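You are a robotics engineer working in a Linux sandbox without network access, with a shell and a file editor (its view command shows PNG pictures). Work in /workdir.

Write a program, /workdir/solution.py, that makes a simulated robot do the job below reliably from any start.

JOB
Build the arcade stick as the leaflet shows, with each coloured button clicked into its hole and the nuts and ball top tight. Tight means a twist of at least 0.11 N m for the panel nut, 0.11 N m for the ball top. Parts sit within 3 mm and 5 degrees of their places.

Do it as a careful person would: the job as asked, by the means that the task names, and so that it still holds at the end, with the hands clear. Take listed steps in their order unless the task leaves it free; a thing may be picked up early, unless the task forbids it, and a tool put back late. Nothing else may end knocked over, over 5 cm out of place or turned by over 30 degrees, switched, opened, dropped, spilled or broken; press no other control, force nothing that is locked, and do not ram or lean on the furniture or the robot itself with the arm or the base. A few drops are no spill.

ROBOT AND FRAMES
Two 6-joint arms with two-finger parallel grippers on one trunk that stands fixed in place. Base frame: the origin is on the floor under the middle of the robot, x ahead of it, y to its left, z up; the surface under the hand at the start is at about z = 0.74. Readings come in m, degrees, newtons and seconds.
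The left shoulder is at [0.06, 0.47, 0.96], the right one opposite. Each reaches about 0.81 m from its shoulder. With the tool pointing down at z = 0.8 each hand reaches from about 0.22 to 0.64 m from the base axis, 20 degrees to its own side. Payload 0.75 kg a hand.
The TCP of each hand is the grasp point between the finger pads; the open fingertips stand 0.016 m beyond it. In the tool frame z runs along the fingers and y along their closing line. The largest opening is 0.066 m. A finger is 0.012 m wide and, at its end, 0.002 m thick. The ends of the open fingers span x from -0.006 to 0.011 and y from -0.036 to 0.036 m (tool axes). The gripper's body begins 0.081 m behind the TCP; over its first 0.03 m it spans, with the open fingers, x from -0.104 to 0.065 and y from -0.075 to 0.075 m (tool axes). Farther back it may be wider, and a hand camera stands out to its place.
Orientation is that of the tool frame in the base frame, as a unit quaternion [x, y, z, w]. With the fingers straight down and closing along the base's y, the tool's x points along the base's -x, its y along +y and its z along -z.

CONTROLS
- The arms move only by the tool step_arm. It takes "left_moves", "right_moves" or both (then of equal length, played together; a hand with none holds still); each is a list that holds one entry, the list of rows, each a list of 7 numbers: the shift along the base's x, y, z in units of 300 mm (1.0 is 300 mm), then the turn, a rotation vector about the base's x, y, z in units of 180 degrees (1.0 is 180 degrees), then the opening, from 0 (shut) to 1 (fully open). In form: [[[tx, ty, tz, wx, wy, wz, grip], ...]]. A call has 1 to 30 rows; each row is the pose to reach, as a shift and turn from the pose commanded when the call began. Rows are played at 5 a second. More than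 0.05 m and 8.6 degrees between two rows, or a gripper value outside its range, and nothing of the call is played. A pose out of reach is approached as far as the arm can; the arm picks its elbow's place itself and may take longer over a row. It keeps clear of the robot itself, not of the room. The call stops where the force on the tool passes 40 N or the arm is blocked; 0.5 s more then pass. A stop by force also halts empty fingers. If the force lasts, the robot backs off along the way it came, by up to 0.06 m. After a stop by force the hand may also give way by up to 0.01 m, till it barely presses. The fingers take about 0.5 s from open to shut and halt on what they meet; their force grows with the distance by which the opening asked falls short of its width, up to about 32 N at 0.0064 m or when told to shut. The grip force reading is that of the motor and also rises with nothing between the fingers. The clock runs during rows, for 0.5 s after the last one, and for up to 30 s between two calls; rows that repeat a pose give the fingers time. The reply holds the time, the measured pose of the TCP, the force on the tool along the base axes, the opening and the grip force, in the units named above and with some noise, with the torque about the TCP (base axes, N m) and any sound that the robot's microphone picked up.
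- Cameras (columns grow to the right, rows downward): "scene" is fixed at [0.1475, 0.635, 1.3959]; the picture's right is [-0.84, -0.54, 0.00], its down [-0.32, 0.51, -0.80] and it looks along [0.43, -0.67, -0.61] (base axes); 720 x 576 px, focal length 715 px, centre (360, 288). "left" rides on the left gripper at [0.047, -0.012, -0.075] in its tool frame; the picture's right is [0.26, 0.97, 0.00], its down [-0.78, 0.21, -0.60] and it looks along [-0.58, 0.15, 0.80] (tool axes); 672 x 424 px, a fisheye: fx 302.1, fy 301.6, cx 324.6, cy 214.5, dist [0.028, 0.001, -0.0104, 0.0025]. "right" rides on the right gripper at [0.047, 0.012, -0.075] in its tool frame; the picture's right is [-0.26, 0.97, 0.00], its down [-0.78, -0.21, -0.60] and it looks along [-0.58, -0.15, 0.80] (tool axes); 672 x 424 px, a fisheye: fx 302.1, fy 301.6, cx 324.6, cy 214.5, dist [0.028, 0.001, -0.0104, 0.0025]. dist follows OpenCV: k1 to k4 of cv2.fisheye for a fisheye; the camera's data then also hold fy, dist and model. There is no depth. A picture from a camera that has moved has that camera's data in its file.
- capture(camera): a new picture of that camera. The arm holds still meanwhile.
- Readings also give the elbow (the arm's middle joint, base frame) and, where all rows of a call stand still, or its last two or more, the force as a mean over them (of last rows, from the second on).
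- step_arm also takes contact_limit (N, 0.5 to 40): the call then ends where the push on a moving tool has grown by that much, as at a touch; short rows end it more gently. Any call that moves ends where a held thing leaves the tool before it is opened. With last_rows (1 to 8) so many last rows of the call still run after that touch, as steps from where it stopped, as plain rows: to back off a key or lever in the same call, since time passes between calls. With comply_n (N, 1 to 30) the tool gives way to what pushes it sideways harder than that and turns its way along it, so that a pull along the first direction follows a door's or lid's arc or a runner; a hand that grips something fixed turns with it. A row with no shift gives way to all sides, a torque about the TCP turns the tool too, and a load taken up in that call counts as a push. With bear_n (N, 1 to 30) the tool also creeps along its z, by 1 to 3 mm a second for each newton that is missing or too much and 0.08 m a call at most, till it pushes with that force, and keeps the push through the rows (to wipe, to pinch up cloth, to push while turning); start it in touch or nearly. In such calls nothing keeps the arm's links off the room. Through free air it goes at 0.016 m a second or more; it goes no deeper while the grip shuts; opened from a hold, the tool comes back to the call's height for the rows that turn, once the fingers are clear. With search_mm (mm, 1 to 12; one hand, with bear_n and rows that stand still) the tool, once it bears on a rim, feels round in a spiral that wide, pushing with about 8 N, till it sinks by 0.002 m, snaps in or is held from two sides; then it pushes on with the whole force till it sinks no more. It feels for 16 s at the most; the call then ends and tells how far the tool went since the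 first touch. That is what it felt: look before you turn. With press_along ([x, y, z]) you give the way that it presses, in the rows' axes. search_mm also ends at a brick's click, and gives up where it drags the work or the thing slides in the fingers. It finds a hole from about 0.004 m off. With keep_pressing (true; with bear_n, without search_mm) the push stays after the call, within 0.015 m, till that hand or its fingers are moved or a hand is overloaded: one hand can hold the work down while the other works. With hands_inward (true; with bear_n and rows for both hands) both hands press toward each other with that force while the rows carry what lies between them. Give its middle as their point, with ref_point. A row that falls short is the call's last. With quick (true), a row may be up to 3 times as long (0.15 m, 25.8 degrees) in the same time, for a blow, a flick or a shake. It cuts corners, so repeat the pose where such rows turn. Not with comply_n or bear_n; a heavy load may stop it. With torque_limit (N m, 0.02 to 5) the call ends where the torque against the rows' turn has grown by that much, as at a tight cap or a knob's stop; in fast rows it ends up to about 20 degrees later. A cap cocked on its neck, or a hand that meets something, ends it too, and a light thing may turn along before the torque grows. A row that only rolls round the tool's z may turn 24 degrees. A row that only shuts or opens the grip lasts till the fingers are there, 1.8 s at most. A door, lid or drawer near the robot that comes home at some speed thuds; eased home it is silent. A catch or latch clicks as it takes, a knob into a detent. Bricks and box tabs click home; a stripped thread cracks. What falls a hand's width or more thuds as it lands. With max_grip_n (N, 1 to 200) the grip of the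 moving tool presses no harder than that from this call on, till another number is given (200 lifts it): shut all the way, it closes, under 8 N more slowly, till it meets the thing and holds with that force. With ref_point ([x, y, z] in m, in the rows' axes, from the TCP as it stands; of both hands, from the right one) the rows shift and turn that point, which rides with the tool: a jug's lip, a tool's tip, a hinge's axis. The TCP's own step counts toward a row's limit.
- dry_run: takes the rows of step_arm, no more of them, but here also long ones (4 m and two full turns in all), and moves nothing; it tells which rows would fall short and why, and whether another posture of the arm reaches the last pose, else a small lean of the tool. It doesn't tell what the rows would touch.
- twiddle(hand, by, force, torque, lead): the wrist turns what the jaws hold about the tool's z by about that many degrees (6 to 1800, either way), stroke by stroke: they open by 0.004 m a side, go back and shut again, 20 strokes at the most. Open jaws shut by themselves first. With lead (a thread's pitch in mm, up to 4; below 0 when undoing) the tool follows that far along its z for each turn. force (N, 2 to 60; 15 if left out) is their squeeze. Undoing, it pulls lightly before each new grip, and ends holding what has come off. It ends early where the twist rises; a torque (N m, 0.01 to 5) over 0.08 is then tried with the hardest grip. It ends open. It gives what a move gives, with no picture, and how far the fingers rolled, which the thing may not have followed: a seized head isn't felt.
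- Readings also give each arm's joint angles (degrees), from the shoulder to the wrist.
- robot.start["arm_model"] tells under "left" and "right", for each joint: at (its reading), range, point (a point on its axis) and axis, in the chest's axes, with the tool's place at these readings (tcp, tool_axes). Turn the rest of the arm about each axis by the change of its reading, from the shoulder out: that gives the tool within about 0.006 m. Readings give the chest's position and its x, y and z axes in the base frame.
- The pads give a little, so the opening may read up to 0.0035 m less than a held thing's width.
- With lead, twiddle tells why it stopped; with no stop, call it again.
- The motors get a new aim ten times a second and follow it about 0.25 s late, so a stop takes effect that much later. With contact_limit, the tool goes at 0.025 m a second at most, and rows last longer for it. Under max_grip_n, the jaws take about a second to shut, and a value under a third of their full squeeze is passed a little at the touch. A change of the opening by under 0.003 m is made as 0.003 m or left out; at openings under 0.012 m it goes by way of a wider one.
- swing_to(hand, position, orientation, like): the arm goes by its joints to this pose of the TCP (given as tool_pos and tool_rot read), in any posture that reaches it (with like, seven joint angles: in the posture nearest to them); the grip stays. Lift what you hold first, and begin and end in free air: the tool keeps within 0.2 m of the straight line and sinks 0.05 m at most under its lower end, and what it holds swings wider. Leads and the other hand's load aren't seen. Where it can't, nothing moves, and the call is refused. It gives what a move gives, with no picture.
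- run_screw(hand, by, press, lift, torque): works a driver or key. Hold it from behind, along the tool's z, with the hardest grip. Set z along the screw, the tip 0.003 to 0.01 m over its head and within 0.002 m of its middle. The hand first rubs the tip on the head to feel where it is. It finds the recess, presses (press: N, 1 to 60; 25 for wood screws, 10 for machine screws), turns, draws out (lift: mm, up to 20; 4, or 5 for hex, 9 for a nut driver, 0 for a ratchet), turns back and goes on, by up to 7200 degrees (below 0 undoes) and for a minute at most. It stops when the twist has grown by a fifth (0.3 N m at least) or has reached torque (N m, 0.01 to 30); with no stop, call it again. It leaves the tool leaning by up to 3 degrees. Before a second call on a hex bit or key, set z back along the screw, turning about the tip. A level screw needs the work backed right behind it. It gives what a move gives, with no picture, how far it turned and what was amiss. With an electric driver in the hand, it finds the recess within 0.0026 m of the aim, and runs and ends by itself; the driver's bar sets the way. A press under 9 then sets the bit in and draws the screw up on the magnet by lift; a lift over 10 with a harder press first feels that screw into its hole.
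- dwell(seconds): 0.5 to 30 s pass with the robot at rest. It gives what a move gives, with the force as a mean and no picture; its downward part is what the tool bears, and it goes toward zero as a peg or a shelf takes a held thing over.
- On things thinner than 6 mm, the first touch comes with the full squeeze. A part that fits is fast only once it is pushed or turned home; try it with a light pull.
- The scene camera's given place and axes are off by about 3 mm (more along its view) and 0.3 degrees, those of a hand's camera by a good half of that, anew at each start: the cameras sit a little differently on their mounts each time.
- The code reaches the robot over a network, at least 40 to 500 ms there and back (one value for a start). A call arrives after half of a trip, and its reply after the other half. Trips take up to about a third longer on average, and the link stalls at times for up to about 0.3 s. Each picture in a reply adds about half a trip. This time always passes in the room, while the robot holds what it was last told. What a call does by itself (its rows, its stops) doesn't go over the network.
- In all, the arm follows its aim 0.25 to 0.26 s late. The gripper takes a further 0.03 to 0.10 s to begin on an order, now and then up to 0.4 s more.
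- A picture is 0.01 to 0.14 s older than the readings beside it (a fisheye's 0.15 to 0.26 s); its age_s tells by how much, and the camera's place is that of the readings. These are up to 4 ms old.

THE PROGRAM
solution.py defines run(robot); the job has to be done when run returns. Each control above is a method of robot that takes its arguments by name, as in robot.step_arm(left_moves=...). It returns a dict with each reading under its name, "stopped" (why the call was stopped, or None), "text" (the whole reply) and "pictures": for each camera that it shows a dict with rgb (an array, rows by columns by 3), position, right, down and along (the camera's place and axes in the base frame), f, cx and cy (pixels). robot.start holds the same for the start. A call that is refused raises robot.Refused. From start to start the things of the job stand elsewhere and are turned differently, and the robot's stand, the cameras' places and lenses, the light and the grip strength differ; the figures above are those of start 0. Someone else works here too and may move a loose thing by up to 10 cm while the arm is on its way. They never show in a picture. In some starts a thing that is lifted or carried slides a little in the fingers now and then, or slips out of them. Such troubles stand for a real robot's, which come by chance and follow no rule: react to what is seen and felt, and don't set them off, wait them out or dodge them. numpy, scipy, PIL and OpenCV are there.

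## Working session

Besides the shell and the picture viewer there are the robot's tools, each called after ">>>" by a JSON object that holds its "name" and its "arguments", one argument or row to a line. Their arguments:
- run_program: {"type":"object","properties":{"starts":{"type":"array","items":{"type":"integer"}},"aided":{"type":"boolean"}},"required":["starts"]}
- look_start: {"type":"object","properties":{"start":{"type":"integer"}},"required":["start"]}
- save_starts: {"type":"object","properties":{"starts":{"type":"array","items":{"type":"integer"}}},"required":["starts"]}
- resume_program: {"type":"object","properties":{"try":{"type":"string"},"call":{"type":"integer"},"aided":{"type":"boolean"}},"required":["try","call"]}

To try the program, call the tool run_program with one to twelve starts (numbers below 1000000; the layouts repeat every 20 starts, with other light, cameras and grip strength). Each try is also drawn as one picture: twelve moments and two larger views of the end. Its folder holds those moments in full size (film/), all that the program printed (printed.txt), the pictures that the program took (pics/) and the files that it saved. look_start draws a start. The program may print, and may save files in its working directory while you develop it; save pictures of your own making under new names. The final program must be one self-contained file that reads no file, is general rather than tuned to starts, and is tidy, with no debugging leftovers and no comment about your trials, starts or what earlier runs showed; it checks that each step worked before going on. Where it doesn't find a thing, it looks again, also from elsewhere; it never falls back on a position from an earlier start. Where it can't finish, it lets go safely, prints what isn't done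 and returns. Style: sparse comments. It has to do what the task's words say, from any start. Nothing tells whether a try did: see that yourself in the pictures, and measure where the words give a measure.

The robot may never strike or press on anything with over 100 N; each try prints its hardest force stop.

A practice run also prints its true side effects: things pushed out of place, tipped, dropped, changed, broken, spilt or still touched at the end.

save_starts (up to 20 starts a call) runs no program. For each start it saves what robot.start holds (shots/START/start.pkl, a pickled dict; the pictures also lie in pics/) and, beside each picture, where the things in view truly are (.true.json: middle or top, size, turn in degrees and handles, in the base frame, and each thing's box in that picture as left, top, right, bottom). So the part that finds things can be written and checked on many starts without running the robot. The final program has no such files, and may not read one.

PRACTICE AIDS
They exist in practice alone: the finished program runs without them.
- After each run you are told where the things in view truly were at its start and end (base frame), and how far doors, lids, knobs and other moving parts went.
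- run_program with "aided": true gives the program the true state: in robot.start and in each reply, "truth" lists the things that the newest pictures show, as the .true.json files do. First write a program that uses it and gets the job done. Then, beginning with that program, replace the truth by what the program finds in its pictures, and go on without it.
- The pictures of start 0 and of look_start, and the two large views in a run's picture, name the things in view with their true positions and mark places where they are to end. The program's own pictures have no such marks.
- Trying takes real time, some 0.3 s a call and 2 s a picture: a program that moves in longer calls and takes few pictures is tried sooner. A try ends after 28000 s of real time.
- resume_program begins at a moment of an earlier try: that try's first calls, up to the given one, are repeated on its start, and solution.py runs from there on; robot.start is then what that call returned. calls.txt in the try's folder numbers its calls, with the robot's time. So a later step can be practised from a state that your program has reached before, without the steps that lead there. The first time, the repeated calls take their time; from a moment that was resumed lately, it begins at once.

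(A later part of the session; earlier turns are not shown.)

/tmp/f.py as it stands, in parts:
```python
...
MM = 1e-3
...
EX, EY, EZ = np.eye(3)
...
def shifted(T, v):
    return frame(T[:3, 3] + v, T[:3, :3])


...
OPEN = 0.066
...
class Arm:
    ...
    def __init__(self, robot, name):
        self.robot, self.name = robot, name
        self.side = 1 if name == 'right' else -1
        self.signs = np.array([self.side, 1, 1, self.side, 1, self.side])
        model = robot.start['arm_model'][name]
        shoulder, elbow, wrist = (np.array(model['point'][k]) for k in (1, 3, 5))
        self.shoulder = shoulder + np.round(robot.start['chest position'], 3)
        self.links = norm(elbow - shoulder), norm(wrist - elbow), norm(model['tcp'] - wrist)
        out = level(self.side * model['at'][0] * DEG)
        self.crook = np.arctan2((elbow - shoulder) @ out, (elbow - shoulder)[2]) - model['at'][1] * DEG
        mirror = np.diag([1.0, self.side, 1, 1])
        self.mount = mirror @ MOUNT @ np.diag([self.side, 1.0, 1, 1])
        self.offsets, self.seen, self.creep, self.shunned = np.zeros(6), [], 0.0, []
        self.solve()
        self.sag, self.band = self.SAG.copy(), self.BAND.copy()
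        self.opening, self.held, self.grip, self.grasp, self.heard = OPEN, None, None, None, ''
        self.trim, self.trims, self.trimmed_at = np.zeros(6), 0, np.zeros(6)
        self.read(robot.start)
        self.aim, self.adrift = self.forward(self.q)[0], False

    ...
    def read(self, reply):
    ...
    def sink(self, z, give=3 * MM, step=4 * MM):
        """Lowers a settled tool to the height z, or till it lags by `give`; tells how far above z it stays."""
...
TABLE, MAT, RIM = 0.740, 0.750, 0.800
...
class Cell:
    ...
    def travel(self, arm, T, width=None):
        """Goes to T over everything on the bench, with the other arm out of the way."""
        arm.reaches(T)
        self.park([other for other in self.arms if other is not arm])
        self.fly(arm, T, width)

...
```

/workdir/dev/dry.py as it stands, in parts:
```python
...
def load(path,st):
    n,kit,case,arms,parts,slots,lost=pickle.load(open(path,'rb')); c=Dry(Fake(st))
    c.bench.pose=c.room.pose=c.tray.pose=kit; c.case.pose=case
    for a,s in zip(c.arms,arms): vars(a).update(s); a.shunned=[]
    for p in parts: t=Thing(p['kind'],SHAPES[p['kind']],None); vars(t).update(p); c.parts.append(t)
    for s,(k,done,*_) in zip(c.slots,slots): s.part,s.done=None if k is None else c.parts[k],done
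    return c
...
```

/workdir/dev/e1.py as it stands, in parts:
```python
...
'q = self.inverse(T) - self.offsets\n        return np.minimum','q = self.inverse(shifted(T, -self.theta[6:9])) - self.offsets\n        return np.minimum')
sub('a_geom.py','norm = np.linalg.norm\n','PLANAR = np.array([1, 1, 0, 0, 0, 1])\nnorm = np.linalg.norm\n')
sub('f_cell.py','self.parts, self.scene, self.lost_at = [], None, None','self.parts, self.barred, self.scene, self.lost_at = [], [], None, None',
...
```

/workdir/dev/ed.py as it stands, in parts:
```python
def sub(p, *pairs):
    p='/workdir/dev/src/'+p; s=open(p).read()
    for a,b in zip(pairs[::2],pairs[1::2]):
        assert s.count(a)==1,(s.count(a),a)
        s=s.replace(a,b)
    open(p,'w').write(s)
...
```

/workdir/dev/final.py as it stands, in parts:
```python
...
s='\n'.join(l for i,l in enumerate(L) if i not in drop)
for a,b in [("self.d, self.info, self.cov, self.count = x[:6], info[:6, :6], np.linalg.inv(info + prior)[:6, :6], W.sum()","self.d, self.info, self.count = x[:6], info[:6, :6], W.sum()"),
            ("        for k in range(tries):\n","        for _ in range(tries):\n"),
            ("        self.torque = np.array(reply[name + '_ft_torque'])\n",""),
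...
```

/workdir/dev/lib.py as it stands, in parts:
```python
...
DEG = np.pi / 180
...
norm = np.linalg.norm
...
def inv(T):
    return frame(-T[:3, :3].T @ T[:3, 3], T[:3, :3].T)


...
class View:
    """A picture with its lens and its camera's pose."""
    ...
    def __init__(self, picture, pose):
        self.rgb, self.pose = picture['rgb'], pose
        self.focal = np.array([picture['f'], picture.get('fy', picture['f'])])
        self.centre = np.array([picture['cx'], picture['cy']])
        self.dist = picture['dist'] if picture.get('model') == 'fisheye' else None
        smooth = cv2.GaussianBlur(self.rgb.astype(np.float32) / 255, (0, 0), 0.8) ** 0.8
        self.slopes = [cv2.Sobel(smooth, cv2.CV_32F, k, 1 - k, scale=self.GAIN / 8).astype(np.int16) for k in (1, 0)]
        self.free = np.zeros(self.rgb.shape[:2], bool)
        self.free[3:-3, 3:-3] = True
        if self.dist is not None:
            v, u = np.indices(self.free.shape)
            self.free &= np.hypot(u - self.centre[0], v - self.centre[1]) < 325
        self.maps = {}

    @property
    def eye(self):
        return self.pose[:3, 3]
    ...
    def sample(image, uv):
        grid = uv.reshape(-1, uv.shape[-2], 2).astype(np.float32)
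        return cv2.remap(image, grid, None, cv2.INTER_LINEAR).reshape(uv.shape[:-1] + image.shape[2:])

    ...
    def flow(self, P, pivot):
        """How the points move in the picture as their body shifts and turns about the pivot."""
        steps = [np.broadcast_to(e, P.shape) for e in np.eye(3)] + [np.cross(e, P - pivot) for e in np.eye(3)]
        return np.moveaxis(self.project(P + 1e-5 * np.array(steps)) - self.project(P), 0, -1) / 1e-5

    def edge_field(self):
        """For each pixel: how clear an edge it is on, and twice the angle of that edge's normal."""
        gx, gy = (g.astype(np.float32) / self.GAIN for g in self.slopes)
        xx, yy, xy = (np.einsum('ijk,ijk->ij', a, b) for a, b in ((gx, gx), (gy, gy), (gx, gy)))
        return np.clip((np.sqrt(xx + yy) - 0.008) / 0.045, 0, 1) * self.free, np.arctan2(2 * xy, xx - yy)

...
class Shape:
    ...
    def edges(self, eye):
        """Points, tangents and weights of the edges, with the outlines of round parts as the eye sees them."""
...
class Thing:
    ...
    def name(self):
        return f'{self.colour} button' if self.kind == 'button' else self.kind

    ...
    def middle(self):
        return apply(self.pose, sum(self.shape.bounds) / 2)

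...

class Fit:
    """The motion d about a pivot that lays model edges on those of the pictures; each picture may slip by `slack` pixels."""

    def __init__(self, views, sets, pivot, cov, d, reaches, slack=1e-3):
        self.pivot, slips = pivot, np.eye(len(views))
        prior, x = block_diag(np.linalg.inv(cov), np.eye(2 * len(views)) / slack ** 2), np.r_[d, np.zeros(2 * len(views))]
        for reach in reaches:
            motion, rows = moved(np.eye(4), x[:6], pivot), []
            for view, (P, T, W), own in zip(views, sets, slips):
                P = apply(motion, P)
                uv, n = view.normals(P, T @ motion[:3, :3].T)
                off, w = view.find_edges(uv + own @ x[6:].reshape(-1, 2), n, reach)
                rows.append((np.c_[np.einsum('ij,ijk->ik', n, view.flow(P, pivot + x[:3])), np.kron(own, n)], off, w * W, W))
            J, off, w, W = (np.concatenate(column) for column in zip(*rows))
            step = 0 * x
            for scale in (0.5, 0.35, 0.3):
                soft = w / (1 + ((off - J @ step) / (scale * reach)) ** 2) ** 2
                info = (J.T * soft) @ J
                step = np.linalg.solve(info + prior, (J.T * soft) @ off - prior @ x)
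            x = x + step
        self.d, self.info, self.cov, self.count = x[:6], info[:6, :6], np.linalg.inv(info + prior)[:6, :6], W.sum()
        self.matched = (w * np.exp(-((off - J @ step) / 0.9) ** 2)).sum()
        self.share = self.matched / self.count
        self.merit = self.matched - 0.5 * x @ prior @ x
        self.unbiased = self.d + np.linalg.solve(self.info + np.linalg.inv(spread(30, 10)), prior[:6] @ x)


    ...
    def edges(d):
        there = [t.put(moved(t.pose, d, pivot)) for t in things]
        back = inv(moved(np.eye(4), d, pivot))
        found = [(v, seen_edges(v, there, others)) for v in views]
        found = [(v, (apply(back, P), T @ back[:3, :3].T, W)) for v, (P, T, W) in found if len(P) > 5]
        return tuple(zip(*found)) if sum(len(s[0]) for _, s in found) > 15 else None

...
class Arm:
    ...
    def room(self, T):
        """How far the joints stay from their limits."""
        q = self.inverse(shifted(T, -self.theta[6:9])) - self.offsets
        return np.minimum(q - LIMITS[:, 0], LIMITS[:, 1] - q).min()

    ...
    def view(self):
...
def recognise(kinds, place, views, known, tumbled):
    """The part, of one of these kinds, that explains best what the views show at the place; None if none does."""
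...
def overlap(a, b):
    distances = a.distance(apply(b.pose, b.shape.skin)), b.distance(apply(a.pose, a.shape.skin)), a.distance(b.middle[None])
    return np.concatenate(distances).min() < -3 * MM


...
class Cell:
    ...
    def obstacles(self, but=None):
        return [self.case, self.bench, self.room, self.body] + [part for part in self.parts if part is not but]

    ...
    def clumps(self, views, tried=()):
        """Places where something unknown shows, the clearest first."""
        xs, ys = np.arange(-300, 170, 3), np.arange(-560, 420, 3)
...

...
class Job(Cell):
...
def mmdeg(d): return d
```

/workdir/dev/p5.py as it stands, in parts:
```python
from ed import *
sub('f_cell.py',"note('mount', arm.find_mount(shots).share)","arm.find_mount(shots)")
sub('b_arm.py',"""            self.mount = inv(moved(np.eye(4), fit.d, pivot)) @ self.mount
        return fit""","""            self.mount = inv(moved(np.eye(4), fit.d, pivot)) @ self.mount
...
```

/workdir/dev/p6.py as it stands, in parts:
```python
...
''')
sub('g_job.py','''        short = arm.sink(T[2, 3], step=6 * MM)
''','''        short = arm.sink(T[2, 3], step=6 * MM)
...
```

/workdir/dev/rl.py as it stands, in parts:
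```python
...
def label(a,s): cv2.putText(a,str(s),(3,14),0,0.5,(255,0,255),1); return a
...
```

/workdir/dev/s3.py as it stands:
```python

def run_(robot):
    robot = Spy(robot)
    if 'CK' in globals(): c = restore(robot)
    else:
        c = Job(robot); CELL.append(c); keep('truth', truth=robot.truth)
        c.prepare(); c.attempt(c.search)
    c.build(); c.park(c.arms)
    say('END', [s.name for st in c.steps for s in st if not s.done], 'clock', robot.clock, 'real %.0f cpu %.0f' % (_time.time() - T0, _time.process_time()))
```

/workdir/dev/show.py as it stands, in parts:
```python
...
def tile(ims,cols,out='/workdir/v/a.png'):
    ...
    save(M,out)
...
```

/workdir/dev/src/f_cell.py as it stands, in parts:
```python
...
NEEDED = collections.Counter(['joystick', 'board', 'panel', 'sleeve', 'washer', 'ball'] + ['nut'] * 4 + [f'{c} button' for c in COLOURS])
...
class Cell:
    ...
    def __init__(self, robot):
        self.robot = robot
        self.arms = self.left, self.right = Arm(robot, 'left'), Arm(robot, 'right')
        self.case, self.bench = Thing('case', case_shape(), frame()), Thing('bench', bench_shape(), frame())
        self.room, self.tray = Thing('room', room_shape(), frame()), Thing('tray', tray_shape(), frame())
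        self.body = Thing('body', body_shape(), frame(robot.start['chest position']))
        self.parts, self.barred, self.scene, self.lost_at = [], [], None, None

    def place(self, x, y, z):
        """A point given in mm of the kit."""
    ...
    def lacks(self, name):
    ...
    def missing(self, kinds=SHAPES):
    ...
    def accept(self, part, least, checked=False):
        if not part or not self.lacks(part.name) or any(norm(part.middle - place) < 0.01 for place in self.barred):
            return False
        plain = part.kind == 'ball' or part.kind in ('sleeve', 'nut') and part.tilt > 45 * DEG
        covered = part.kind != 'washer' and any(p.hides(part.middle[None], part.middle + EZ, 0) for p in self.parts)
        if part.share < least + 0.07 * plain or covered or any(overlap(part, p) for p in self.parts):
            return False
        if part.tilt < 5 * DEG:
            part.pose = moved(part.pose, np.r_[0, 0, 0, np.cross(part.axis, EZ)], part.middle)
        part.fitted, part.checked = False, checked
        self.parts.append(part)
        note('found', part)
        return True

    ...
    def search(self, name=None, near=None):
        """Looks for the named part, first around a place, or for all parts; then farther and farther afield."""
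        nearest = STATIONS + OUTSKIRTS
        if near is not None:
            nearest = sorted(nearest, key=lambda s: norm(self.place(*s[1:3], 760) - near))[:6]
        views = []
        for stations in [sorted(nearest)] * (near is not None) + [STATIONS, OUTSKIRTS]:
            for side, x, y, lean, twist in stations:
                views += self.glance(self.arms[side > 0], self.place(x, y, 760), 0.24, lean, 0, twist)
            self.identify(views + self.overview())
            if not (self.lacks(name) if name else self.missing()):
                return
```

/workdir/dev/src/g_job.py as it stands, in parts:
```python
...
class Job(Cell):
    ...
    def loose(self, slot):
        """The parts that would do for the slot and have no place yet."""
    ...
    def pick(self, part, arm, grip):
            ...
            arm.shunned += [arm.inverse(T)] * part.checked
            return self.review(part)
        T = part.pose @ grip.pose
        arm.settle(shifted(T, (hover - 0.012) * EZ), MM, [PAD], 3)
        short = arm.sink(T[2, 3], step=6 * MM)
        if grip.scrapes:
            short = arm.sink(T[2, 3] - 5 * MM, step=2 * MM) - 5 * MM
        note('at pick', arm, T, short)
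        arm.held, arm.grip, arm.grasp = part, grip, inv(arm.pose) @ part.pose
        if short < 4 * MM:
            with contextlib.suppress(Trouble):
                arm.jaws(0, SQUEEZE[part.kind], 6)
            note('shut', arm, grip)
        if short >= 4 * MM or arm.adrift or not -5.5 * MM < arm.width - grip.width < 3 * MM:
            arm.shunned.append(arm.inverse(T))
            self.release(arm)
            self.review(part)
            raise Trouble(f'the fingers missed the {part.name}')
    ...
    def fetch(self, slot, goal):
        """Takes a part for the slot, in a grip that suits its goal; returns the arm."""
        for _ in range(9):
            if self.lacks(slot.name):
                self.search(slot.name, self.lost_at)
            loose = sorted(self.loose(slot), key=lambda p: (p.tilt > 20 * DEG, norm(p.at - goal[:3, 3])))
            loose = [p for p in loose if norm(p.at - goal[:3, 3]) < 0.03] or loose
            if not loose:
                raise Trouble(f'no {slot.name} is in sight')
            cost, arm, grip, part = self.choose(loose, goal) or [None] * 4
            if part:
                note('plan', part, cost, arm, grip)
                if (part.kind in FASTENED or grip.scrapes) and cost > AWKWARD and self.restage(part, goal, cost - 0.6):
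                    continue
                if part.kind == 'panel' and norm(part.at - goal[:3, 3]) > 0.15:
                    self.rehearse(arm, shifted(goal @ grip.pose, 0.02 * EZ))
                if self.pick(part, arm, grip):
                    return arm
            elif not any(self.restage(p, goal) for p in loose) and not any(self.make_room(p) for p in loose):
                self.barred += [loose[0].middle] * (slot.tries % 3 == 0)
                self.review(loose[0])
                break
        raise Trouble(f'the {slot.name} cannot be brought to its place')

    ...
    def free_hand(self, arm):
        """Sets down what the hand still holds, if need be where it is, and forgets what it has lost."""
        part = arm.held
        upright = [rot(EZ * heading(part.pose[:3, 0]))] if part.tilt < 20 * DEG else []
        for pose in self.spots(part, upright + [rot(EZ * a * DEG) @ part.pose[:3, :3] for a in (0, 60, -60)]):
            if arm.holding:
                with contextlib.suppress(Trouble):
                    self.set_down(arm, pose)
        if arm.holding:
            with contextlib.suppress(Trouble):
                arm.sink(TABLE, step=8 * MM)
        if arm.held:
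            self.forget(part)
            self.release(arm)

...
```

View /workdir/v/a.png

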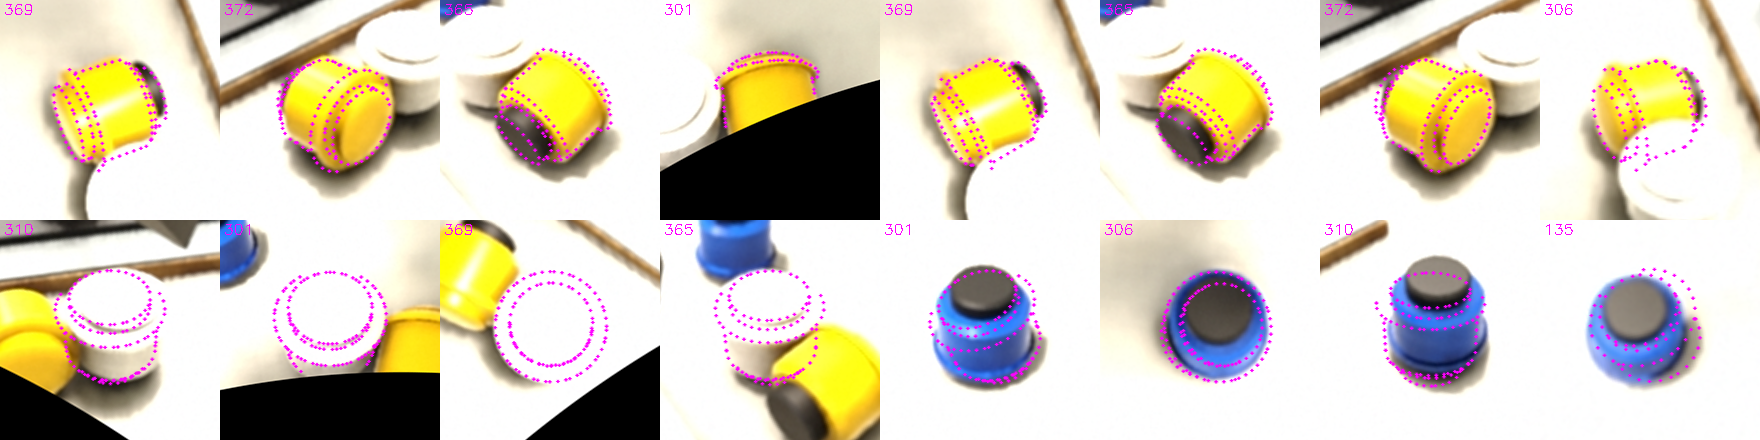

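```bash
cd /workdir/dev; cat > t123.py <<'E'
import glob,os,cv2,numpy as np
rows=[]
for d in sorted(glob.glob('/workdir/runs/04[3-6]_start*')+glob.glob('/workdir/runs/05[25]_start*')):
    r=[]
    for h in ('left','right'):
        fs=sorted(glob.glob(d+f'/pics/*_{h}.png'),key=lambda f:int(os.path.basename(f).split('_')[0]))[8:18:2]
        r.append(np.mean([(cv2.imread(f).min(2)>=250).mean() for f in fs]) if fs else -1)
    rows.append((max(r),os.path.basename(d),np.round(r,2).tolist()))
for r in sorted(rows)[::-1][:14]: print(r[1:],end=' ')
print(len(rows))
E
python3 t123.py
cat > /tmp/e.py <<'E'
from ed import *
sub('a_geom.py',
"""        self.maps = {}

    @property
    def eye""","""        self.burnt = cv2.erode((self.rgb.max(2) >= 252).astype(np.uint8), np.ones((3, 3), np.uint8))
        self.maps = {}

    @property
    def eye""",
"""                rows.append((np.c_[np.einsum('ij,ijk->ik', n, view.flow(P, pivot + x[:3])), np.kron(own, n)], off, w * W, W))
            J, off, w, W = (np.concatenate(column) for column in zip(*rows))
""","""                rows.append((np.c_[np.einsum('ij,ijk->ik', n, view.flow(P, pivot + x[:3])), np.kron(own, n)], off, w * W, W, view.glare(uv, n)))
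            J, off, w, W, glare = (np.concatenate(column) for column in zip(*rows))
""",
"""        self.d, self.info, self.cov, self.count = x[:6], info[:6, :6], np.linalg.inv(info + prior)[:6, :6], W.sum()
        self.matched = (w * np.exp(-((off - J @ step) / 0.9) ** 2)).sum()
""","""        hits = w * np.exp(-((off - J @ step) / (0.9 + KB[1] * glare.any(1))) ** 2)
        self.d, self.info, self.matched = x[:6], info[:6, :6], hits.sum()
        self.count = (W - KB[0] * glare.all(1) * (W - hits)).sum()
""",
"""    def edge_field(self):
""","""    def glare(self, uv, n):
        \"\"\"Whether the picture is burnt out on the one and on the other side of these edges.\"\"\"
        return self.sample(self.burnt, uv[:, None] + np.array([[-1.5], [1.5]]) * n[:, None]) > 0

    def edge_field(self):
""",
"""class Fit:
""","""KB = [0.8, 0.5]
class Fit:
""")
E
PYTHONPATH=. python3 /tmp/e.py; ./mk.sh common.py s3.py; cp final_v1.py /workdir/solution.py
cat > t124.py <<'E'
import sys,time
from rl import *
import lib
pose,out=pickle.load(open('/tmp/v204.pkl','rb'))
for n,h,v in out: v.burnt=View(dict(rgb=v.rgb,f=1,cx=1,cy=1),v.pose).burnt
class R:
    start=pickle.load(open('/workdir/shots/204/start.pkl','rb'))
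c=Job(R()); c.case.pose=c.bench.pose=c.room.pose=c.tray.pose=pose
c.parts=[p for p in pickle.load(open('/tmp/p204.pkl','rb'))]
true={'Y':[0.534,-0.374,0.755],'W':[0.565,-0.374,0.755],'B':[0.623,-0.393,0.755],'W2':[0.447,-0.268,0.765],'n1':[0.459,-0.156,0.756],'n3':[0.392,-0.308,0.756]}
lib.KB[:]=eval(sys.argv[1])
for top in (145,400):
  views=[v for n,h,v in out if 75<n<=top]; s=''
  for k,X in true.items():
    X=np.array(X); p=recognise(['button','nut'],X,views,c.obstacles(),True)
    s+=f"{k}:{p.name[:3]} {p.tilt/DEG:.0f} {p.share:.2f} | " if p else f'{k}: None | '
  print(lib.KB,top,s)
  ph=[]
  for X in itertools.islice((X for X in c.clumps(views) if min(norm(X-t) for t in true.values())>0.035),14):
    p=recognise(['button','nut'],X,views,c.obstacles(),True)
    if p and not any(overlap(p,q) for q in c.parts): ph.append((round(float(p.share),2),p.name[:3],round(p.tilt/DEG),p.middle.round(2).tolist()))
  print('   phantoms',sorted(ph)[::-1][:4])
E
export OMP_NUM_THREADS=1 OPENBLAS_NUM_THREADS=1; time (python3 t124.py "[0,0]" > /tmp/a & python3 t124.py "[0.8,0.5]" >/tmp/b; wait); cat /tmp/a /tmp/b
```

```text
('055_start204', [0.0, 0.29]) ('055_start208', [0.17, 0.02]) ('046_start179', [0.16, 0.0]) ('043_start139', [0.01, 0.11]) ('052_start180', [0.0, 0.07]) ('052_start190', [0.06, 0.0]) ('055_start206', [0.04, 0.05]) ('055_start200', [0.01, 0.05]) ('046_start173', [0.02, 0.0]) ('043_start123', [0.02, 0.01]) ('044_start152', [0.02, 0.0]) ('046_start163', [0.02, 0.0]) ('055_start203', [0.01, 0.0]) ('044_start155', [0.01, 0.01]) 55
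[0, 0] 145 Y:yel 87 0.37 | W:nut 129 0.29 | B:blu 178 0.50 | W2:nut 134 0.35 | n1:nut 38 0.30 | n3:nut 145 0.40 | 
   phantoms [(0.44, 'nut', 64, [0.34, 0.04, 0.76]), (0.44, 'nut', 61, [0.34, 0.03, 0.76]), (0.42, 'nut', 99, [0.3, 0.05, 0.74]), (0.42, 'nut', 63, [0.34, -0.02, 0.76])]
[0, 0] 400 Y:yel 84 0.34 | W:nut 144 0.26 | B:blu 173 0.36 | W2:whi 2 0.36 | n1:nut 18 0.47 | n3:nut 10 0.47 | 
   phantoms [(0.51, 'nut', 90, [0.27, 0.4, 0.74]), (0.46, 'nut', 130, [0.33, -0.08, 0.76]), (0.42, 'nut', 71, [0.34, 0.31, 0.74]), (0.4, 'nut', 125, [0.25, 0.22, 0.76])]
[0.8, 0.5] 145 Y:yel 87 0.44 | W:whi 12 0.46 | B:blu 178 0.53 | W2:nut 134 0.36 | n1:nut 28 0.34 | n3:nut 16 0.47 | 
   phantoms [(0.45, 'nut', 99, [0.3, 0.05, 0.74]), (0.44, 'nut', 64, [0.34, 0.04, 0.76]), (0.44, 'nut', 61, [0.34, 0.03, 0.76]), (0.42, 'nut', 63, [0.34, -0.02, 0.76])]
[0.8, 0.5] 400 Y:yel 84 0.45 | W:whi 2 0.48 | B:blu 173 0.41 | W2:whi 2 0.51 | n1:nut 18 0.47 | n3:nut 10 0.54 | 
   phantoms [(0.51, 'nut', 90, [0.27, 0.4, 0.74]), (0.46, 'nut', 130, [0.33, -0.08, 0.76]), (0.42, 'nut', 71, [0.34, 0.31, 0.74]), (0.4, 'nut', 125, [0.25, 0.22, 0.76])]
real	1m22.221s
user	2m40.193s
sys	0m1.660s
```

```bash
cd /workdir/dev; export OMP_NUM_THREADS=1 OPENBLAS_NUM_THREADS=1; sed -i 's/,14):/,8):/' t124.py; (python3 t124.py "[1.0,0.7]" > /tmp/a & python3 t124.py "[0.8,0.9]" >/tmp/b; wait); cat /tmp/a /tmp/b; grep -v "step_arm$\|capture$" /workdir/runs/055_start200/calls.txt | head -20 | cut -c1-200
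```

```text
[1.0, 0.7] 145 Y:yel 87 0.46 | W:whi 12 0.56 | B:blu 178 0.54 | W2:nut 134 0.36 | n1:nut 28 0.41 | n3:nut 16 0.51 | 
   phantoms [(0.46, 'nut', 99, [0.3, 0.05, 0.74]), (0.44, 'nut', 61, [0.34, 0.03, 0.76]), (0.42, 'nut', 63, [0.34, -0.02, 0.76]), (0.41, 'nut', 67, [0.48, 0.12, 0.81])]
[1.0, 0.7] 400 Y:yel 84 0.48 | W:whi 2 0.57 | B:blu 173 0.43 | W2:whi 2 0.57 | n1:nut 18 0.48 | n3:nut 10 0.56 | 
   phantoms [(0.51, 'nut', 90, [0.27, 0.4, 0.74]), (0.42, 'nut', 71, [0.34, 0.31, 0.74]), (0.4, 'nut', 125, [0.25, 0.22, 0.76]), (0.35, 'nut', 143, [0.48, 0.09, 0.8])]
[0.8, 0.9] 145 Y:yel 87 0.46 | W:whi 12 0.47 | B:blu 178 0.54 | W2:nut 134 0.36 | n1:nut 28 0.34 | n3:nut 16 0.47 | 
   phantoms [(0.45, 'nut', 99, [0.3, 0.05, 0.74]), (0.44, 'nut', 61, [0.34, 0.03, 0.76]), (0.42, 'nut', 63, [0.34, -0.02, 0.76]), (0.41, 'nut', 67, [0.48, 0.12, 0.81])]
[0.8, 0.9] 400 Y:yel 84 0.48 | W:whi 2 0.50 | B:blu 173 0.42 | W2:whi 2 0.53 | n1:nut 18 0.48 | n3:nut 10 0.55 | 
   phantoms [(0.51, 'nut', 90, [0.27, 0.4, 0.74]), (0.42, 'nut', 71, [0.34, 0.31, 0.74]), (0.4, 'nut', 125, [0.25, 0.22, 0.76]), (0.35, 'nut', 143, [0.48, 0.09, 0.8])]
1 5.5 s swing_to
2 7.0 s swing_to
302 641.0 s swing_to
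824 2258.1 s swing_to
836 2287.4 s swing_to
965 2698.0 s swing_to
977 2726.7 s swing_to
1123 3172.4 s swing_to
1138 3215.4 s swing_to
1289 3697.9 s swing_to
1299 3718.3 s swing_to
1847 4767.1 s swing_to
2048 5367.5 s swing_to
2060 5401.8 s swing_to
```

View /workdir/runs/055_start200/film.png

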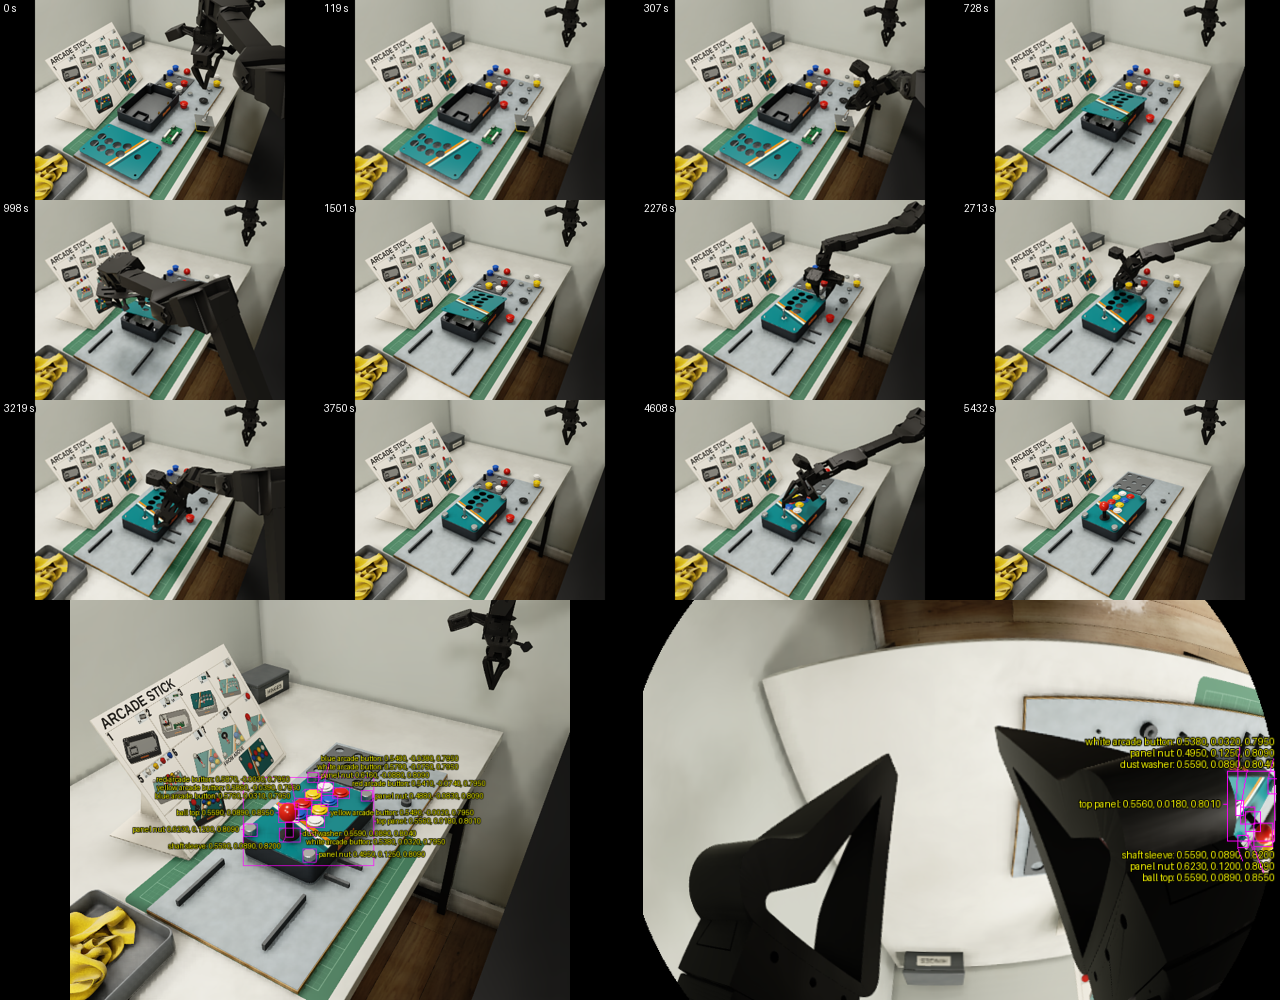

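```bash
cd /workdir/dev; cat > /tmp/e.py <<'E'
from ed import *
sub('a_geom.py',
"""KB = [0.8, 0.5]
class Fit:
""","""class Fit:
""",
"""                rows.append((np.c_[np.einsum('ij,ijk->ik', n, view.flow(P, pivot + x[:3])), np.kron(own, n)], off, w * W, W, view.glare(uv, n)))
""","""                J = np.c_[np.einsum('ij,ijk->ik', n, view.flow(P, pivot + x[:3])), np.kron(own, n)]
                rows.append((J, off, w * W, W, view.glare(uv, n)))
""",
"""        hits = w * np.exp(-((off - J @ step) / (0.9 + KB[1] * glare.any(1))) ** 2)
""","""        # Glare on one side shifts an edge; glare on both sides hides it.
        hits = w * np.exp(-((off - J @ step) / (0.9 + 0.7 * glare.any(1))) ** 2)
""","KB[0] * glare","0.9 * glare")
sub('f_cell.py',
"""        self.parts, self.barred, self.scene, self.lost_at = [], [], None, None
""","""        self.parts, self.barred, self.scene, self.lost_at = [], [], None, None
        self.fruitless = collections.Counter()
""",
"""        if part.share < least + 0.07 * plain or covered""","""        least += 0.07 * plain - 0.03 * min(self.fruitless[part.name], 3) * (checked and part.kind == 'button')
        if part.share < least or covered""",
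"""            if not (self.lacks(name) if name else self.missing()):
                return
""","""            if not (self.lacks(name) if name else self.missing()):
                return
        self.fruitless.update(filter(self.lacks, NEEDED))
""")
sub('g_job.py',
"""            if self.lacks(slot.name):
                self.search(slot.name, self.lost_at)
""","""            if self.lacks(slot.name) and self.fruitless[slot.name] < (2 if self.loose(slot) else 5):
                self.search(slot.name, self.lost_at)
""")
s=open('/workdir/dev/final.py').read()
a=s.index('("self.d, self.info, self.cov'); b=s.index('("        for k in range(tries)')
open('/workdir/dev/final.py','w').write(s[:a]+s[b:])
E
PYTHONPATH=. python3 /tmp/e.py; grep -n "\.cov\b" src/*.py common.py harness.py | head; python3 final.py /tmp/f.py
cat > t125.py <<'E'
from rl import *
import os,json
d='/workdir/runs/055_start200/pics/'
fs=sorted([f for f in os.listdir(d) if f.endswith('.png')],key=lambda f:int(f.split('_')[0]))
ims=[]
for f in fs:
    n=int(f.split('_')[0])
    if 262<=n<=312:
        j=json.load(open(d+f[:-3]+'json')); print(f,j['position'],j['along'])
        ims.append(label(cv2.resize(cv2.imread(d+f)[...,::-1].copy(),(448,283)),f))
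tile(ims[-12:],4)
E
python3 t125.py | tail -12; sed -n 280,304p /workdir/runs/055_start200/calls.txt | tr '\n' ';'
```

```text
common.py:32:        say('look', arm.name, K(arm.at), *(('innov', mmdeg(-f.d), 'n %d sh %.2f' % (f.count, f.share), 'sd', np.sqrt(np.diag(f.cov))[:3] * 1e3) if f else ()), '' if v.sure else 'BAD')
common.py:40:        say('  refit', p.kind, *((mmdeg(f.d), 'n %d sh %.2f' % (f.count, f.share), 'sd', mmdeg(np.sqrt(np.diag(f.cov))), '->', K(moved(p.pose, f.d, f.pivot)[:3, 3])) if f else ('none',)))
undefined set()
2085 lines; longest 140 over 140: 0
262_right.png [0.4535, -0.0329, 0.8417] [0.1392, 0.8743, -0.4651]
271_right.png [0.455, -0.0308, 0.8443] [0.1423, 0.8801, -0.4528]
275_right.png [0.5316, -0.1318, 0.8448] [0.1325, 0.8753, -0.4649]
283_right.png [0.5319, -0.1322, 0.8347] [0.1143, 0.8792, -0.4627]
292_right.png [0.5331, -0.1317, 0.8621] [0.1305, 0.8816, -0.4535]
298_left.png [0.4872, 0.1254, 0.8912] [0.1082, -0.8152, -0.5689]
280 600.9 s step_arm;281 601.0 s capture;282 603.3 s step_arm;283 609.3 s step_arm;284 609.4 s capture;285 611.7 s step_arm;286 613.7 s step_arm;287 615.8 s step_arm;288 617.0 s step_arm;289 618.2 s step_arm;290 619.5 s step_arm;291 621.5 s step_arm;292 623.7 s step_arm;293 623.8 s capture;294 626.5 s step_arm;295 632.1 s step_arm;296 632.2 s capture;297 633.9 s step_arm;298 635.1 s step_arm;299 636.7 s step_arm;300 639.0 s step_arm;301 640.2 s step_arm;302 641.0 s swing_to;303 647.7 s step_arm;304 650.7 s step_arm;
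```

View /workdir/v/a.png

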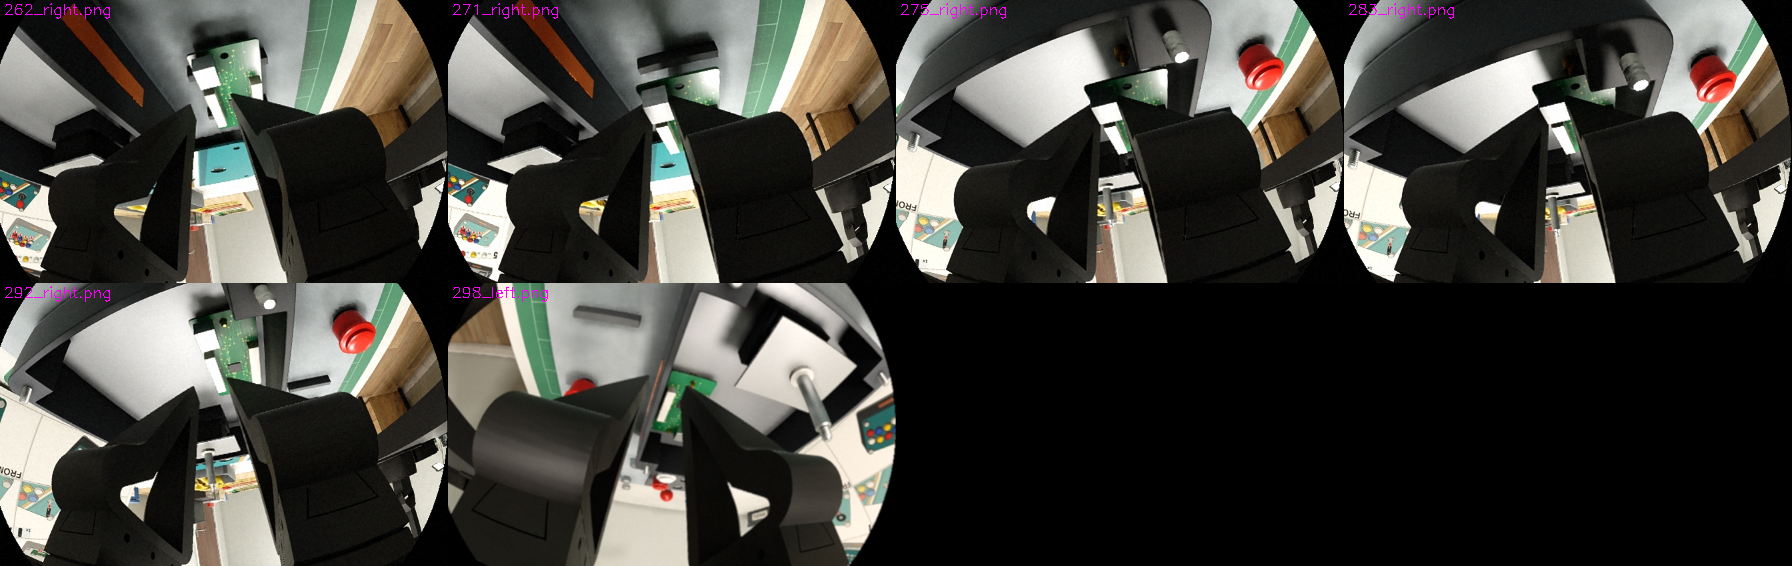

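```bash
cd /workdir/dev; sed -i 's/262<=n<=312/299<=n<=400/; s/ims\[-12:\]/ims[:12]/' t125.py; python3 t125.py | head -12; sed -n 305,345p /workdir/runs/055_start200/calls.txt | sed 's/step_arm//' | tr '\n' ';'; grep -c capture /workdir/runs/055_start200/calls.txt; ls /workdir/runs/055_start200/pics/*.png | wc -l
```

```text
318_scene.png [0.1656, 0.6567, 1.3755] [0.4087, -0.6989, -0.5869]
322_left.png [0.4968, 0.0524, 0.8752] [0.7693, -0.4497, -0.4538]
325_left.png [0.5269, 0.1632, 0.8504] [0.4849, 0.75, -0.4497]
335_left.png [0.5262, 0.1628, 0.841] [0.4871, 0.7445, -0.4565]
338_left.png [0.4947, 0.0514, 0.9259] [0.7692, -0.4398, -0.4635]
347_scene.png [0.1656, 0.6567, 1.3755] [0.4087, -0.6989, -0.5869]
351_left.png [0.376, -0.0092, 0.9811] [0.9201, 0.1441, -0.3642]
354_left.png [0.5334, 0.0284, 1.057] [-0.1305, 0.2448, -0.9607]
358_left.png [0.5317, 0.1951, 0.9767] [0.1675, -0.8883, -0.4276]
362_left.png [0.4653, 0.1103, 0.9692] [0.6903, -0.4057, -0.5991]
365_left.png [0.5208, 0.1225, 0.943] [0.7872, -0.4104, -0.4605]
371_right.png [0.2968, -0.1007, 0.9263] [0.6268, 0.6426, -0.4407]
305 650.8 s capture;306 653.9 s ;307 660.5 s ;308 664.6 s ;309 664.7 s capture;310 666.1 s ;311 672.3 s ;312 672.5 s capture;313 673.9 s ;314 680.5 s ;315 682.9 s ;316 683.0 s capture;317 684.6 s ;318 688.1 s ;319 688.2 s capture;320 689.6 s ;321 691.5 s ;322 691.6 s capture;323 693.0 s ;324 699.6 s ;325 702.1 s ;326 703.3 s ;327 708.1 s ;328 708.2 s capture;329 709.7 s ;330 713.7 s ;331 713.8 s capture;332 715.2 s ;333 717.5 s ;334 717.6 s capture;335 719.0 s ;336 721.1 s ;337 721.2 s capture;338 722.5 s ;339 728.2 s ;340 728.3 s capture;341 759.5 s ;342 766.2 s ;343 770.0 s ;344 770.1 s capture;345 771.5 s ;338
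341
```

View /workdir/v/a.png

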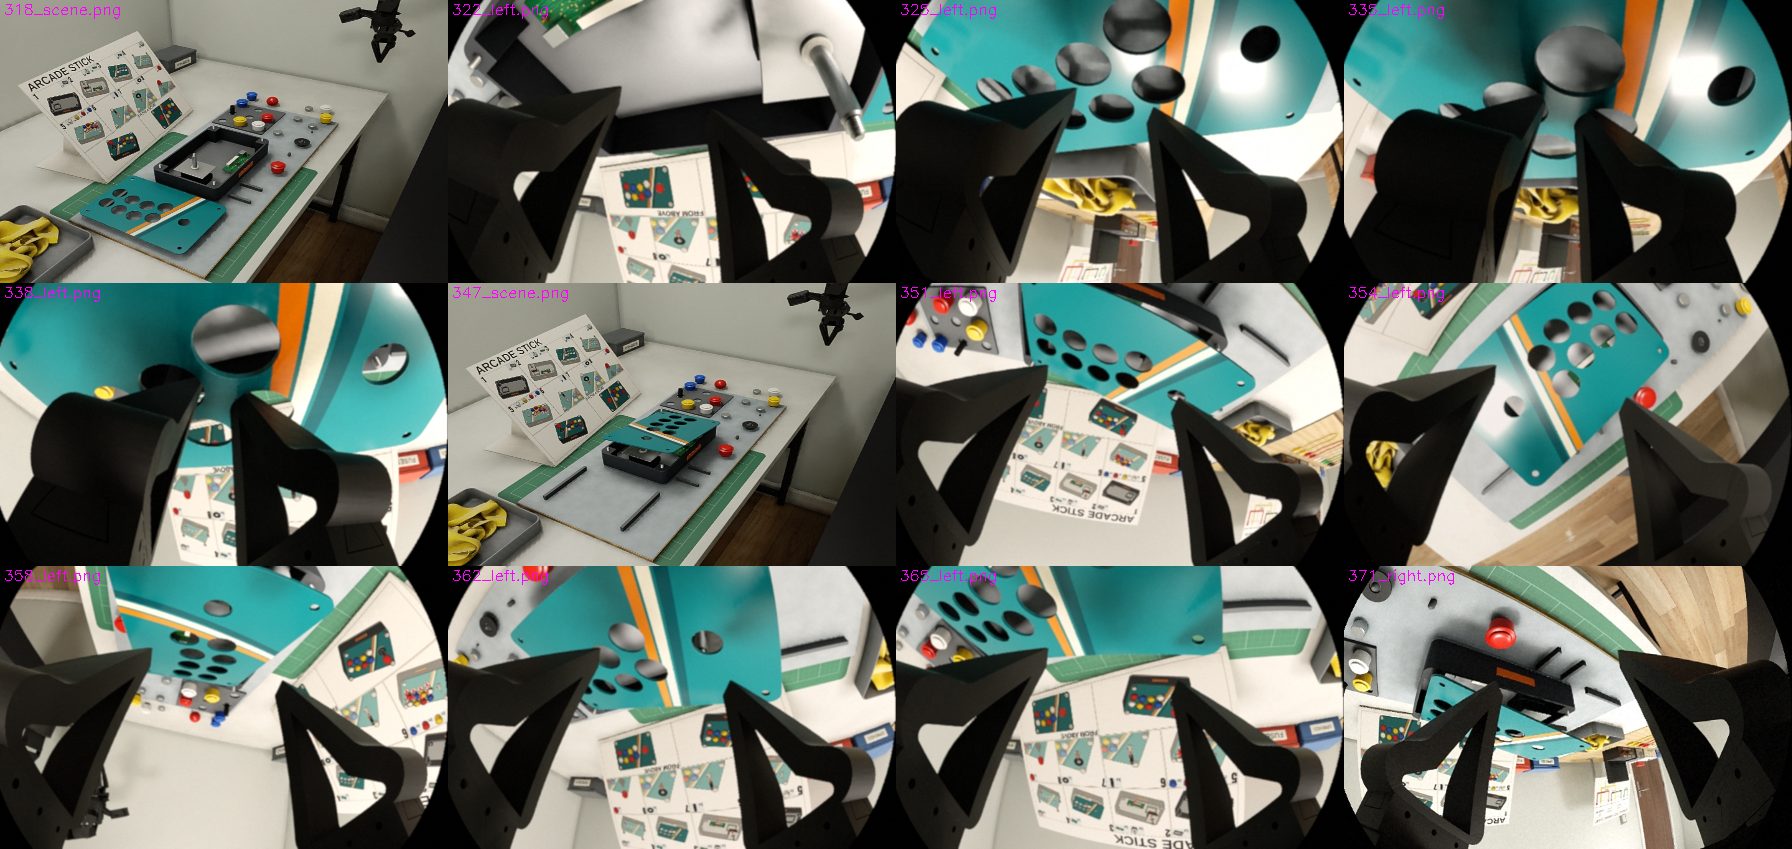

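```bash
cd /workdir/dev; cat > /tmp/e.py <<'E'
from ed import *
sub('b_arm.py',
"""        self.opening, self.held, self.grip, self.grasp, self.heard = OPEN, None, None, None, ''
""","""        self.opening, self.heard = OPEN, ''
        self.held = self.grip = self.grasp = self.taken_at = None
""")
sub('g_job.py',
"""        arm.held, arm.grip, arm.grasp = part, grip, inv(arm.pose) @ part.pose
""","""        arm.held, arm.grip, arm.grasp, arm.taken_at = part, grip, inv(arm.pose) @ part.pose, arm.pose
""",
"""Sets down what the hand still holds, if need be where it is, and""","""Sets down what the hand still holds, if need be where it was taken, and""",
"""        if arm.holding:
            with contextlib.suppress(Trouble):
                arm.sink(TABLE, step=8 * MM)
""","""        if arm.holding:
            with contextlib.suppress(Trouble):
                self.travel(arm, shifted(arm.taken_at, 0.04 * EZ))
            with contextlib.suppress(Trouble):
                arm.sink(TABLE, step=5 * MM)
""")
sub('../common.py', """, 'sd', np.sqrt(np.diag(f.cov))[:3] * 1e3)""", ")", """ 'sd', mmdeg(np.sqrt(np.diag(f.cov))),""", "")
E
PYTHONPATH=. python3 /tmp/e.py; python3 final.py /tmp/f.py; cat s3.py; python3 - <<'E'
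import glob,cv2,numpy as np
r=[]
for d in glob.glob('/workdir/shots/*'):
    f=[(cv2.imread(f'{d}/pics/000_{h}.png').min(2)>=250).mean() for h in ('left','right','scene')]
    r.append((max(f),d.split('/')[-1],np.round(f,2).tolist()))
print([x[1:] for x in sorted(r)[::-1][:10]],len(r))
E
./mk.sh common.py s3.py
```

```text
undefined set()
2088 lines; longest 140 over 140: 0

def run_(robot):
    robot = Spy(robot)
    if 'CK' in globals(): c = restore(robot)
    else:
        c = Job(robot); CELL.append(c); keep('truth', truth=robot.truth)
        c.prepare(); c.attempt(c.search)
    c.build(); c.park(c.arms)
    say('END', [s.name for st in c.steps for s in st if not s.done], 'clock', robot.clock, 'real %.0f cpu %.0f' % (_time.time() - T0, _time.process_time()))
[('204', [0.0, 0.34, 0.0]), ('1049', [0.28, 0.0, 0.0]), ('2', [0.01, 0.2, 0.0]), ('1041', [0.14, 0.0, 0.02]), ('14', [0.14, 0.0, 0.02]), ('1037', [0.0, 0.14, 0.0]), ('1054', [0.11, 0.0, 0.0]), ('1057', [0.11, 0.0, 0.0]), ('1026', [0.11, 0.0, 0.0]), ('1019', [0.08, 0.0, 0.0])] 82
```

>>> {"name": "run_program", "arguments": {
  "starts": [204,1049]
}}

```text
start 204: the program ran to its end; ended at 4894 s after 1767 calls; force stops 0; side effects: none; picture: runs/057_start204/film.png
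truly, at the start (base frame, m): encoder board middle [0.4, 0.08, 0.766], turned -90.0 degrees; joystick unit middle [0.311, 0.085, 0.788], turned 103.0 degrees; top panel middle [0.515, 0.228, 0.765], turned 0.0 degrees; shaft sleeve middle [0.408, -0.115, 0.768], turned -48.0 degrees; dust washer middle [0.383, -0.175, 0.761], turned -90.0 degrees; panel nut middle [0.457, -0.158, 0.756], turned -86.0 degrees; panel nut middle [0.447, -0.209, 0.756], turned -90.0 degrees; panel nut middle [0.39, -0.309, 0.756], turned -171.0 degrees; panel nut middle [0.447, -0.315, 0.756], turned -90.0 degrees; blue arcade button middle [0.62, -0.396, 0.755], turned -33.0 degrees; red arcade button middle [0.509, -0.246, 0.765], turned -90.0 degrees; yellow arcade button middle [0.531, -0.376, 0.755], turned 159.0 degrees; white arcade button middle [0.563, -0.376, 0.755], turned -67.0 degrees; white arcade button middle [0.445, -0.27, 0.765], turned -157.0 degrees; yellow arcade button middle [0.561, -0.192, 0.765], turned -90.0 degrees; blue arcade button middle [0.613, -0.192, 0.765], turned -90.0 degrees
truly, at the end (base frame, m): top panel middle [0.519, 0.008, 0.801], turned -89.0 degrees; shaft sleeve middle [0.52, 0.079, 0.82], turned -10.0 degrees; dust washer middle [0.52, 0.079, 0.804], turned 1.0 degrees; panel nut middle [0.457, -0.097, 0.809], turned -61.0 degrees; panel nut middle [0.585, -0.094, 0.809], turned -156.0 degrees; panel nut middle [0.581, 0.114, 0.809], turned -113.0 degrees; panel nut middle [0.453, 0.111, 0.809], turned -48.0 degrees; blue arcade button middle [0.514, -0.048, 0.795], turned 171.0 degrees; red arcade button middle [0.552, -0.011, 0.795], turned -124.0 degrees; yellow arcade button middle [0.514, -0.012, 0.795], turned -163.0 degrees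; white arcade button middle [0.501, 0.022, 0.795], turned 0.0 degrees; white arcade button middle [0.547, -0.083, 0.795], turned 164.0 degrees; yellow arcade button middle [0.552, -0.047, 0.795], turned -98.0 degrees; blue arcade button middle [0.539, 0.023, 0.795], turned -44.0 degrees; red arcade button middle [0.509, -0.084, 0.795], turned -76.0 degrees; ball top middle [0.519, 0.079, 0.855], turned 165.0 degrees
Setback: the nut cannot be set down the way it is held.
Setback: the fingers missed the yellow button.

start 1049: the program ran to its end; ended at 3830 s after 1386 calls; force stops 0; side effects: none; picture: runs/057_start1049/film.png
truly, at the start (base frame, m): encoder board middle [0.35, 0.03, 0.766], turned -90.0 degrees; joystick unit middle [0.336, -0.108, 0.794], turned -15.0 degrees; top panel middle [0.465, 0.178, 0.765], turned 0.0 degrees; dust washer middle [0.333, -0.225, 0.761], turned -90.0 degrees; panel nut middle [0.398, -0.254, 0.756], turned 179.0 degrees; panel nut middle [0.558, -0.432, 0.746], turned 36.0 degrees; panel nut middle [0.445, -0.428, 0.746], turned -45.0 degrees; panel nut middle [0.397, -0.365, 0.756], turned -90.0 degrees; blue arcade button middle [0.563, -0.35, 0.765], turned -90.0 degrees; red arcade button middle [0.459, -0.296, 0.765], turned -90.0 degrees; yellow arcade button middle [0.511, -0.296, 0.765], turned -90.0 degrees; white arcade button middle [0.563, -0.296, 0.765], turned -90.0 degrees; white arcade button middle [0.406, -0.3, 0.765], turned 92.0 degrees; yellow arcade button middle [0.361, -0.425, 0.755], turned 8.0 degrees; blue arcade button middle [0.503, -0.425, 0.755], turned -137.0 degrees; red arcade button middle [0.335, -0.349, 0.765], turned 101.0 degrees
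truly, at the end (base frame, m): top panel middle [0.479, -0.047, 0.801], turned -90.0 degrees; shaft sleeve middle [0.481, 0.024, 0.82], turned -34.0 degrees; dust washer middle [0.481, 0.023, 0.804], turned -168.0 degrees; panel nut middle [0.415, -0.151, 0.809], turned -170.0 degrees; panel nut middle [0.543, 0.057, 0.809], turned 133.0 degrees; panel nut middle [0.415, 0.057, 0.809], turned -53.0 degrees; panel nut middle [0.543, -0.151, 0.809], turned -130.0 degrees; blue arcade button middle [0.499, -0.033, 0.795], turned -20.0 degrees; red arcade button middle [0.511, -0.067, 0.795], turned -105.0 degrees; yellow arcade button middle [0.511, -0.103, 0.795], turned -70.0 degrees; white arcade button middle [0.505, -0.139, 0.795], turned -114.0 degrees; white arcade button middle [0.461, -0.033, 0.795], turned 71.0 degrees; yellow arcade button middle [0.473, -0.067, 0.795], turned 158.0 degrees; blue arcade button middle [0.473, -0.103, 0.795], turned -102.0 degrees; red arcade button middle [0.467, -0.139, 0.795], turned 111.0 degrees; ball top middle [0.481, 0.024, 0.855], turned -138.0 degrees
Setback: the left hand does not reach that far.
```

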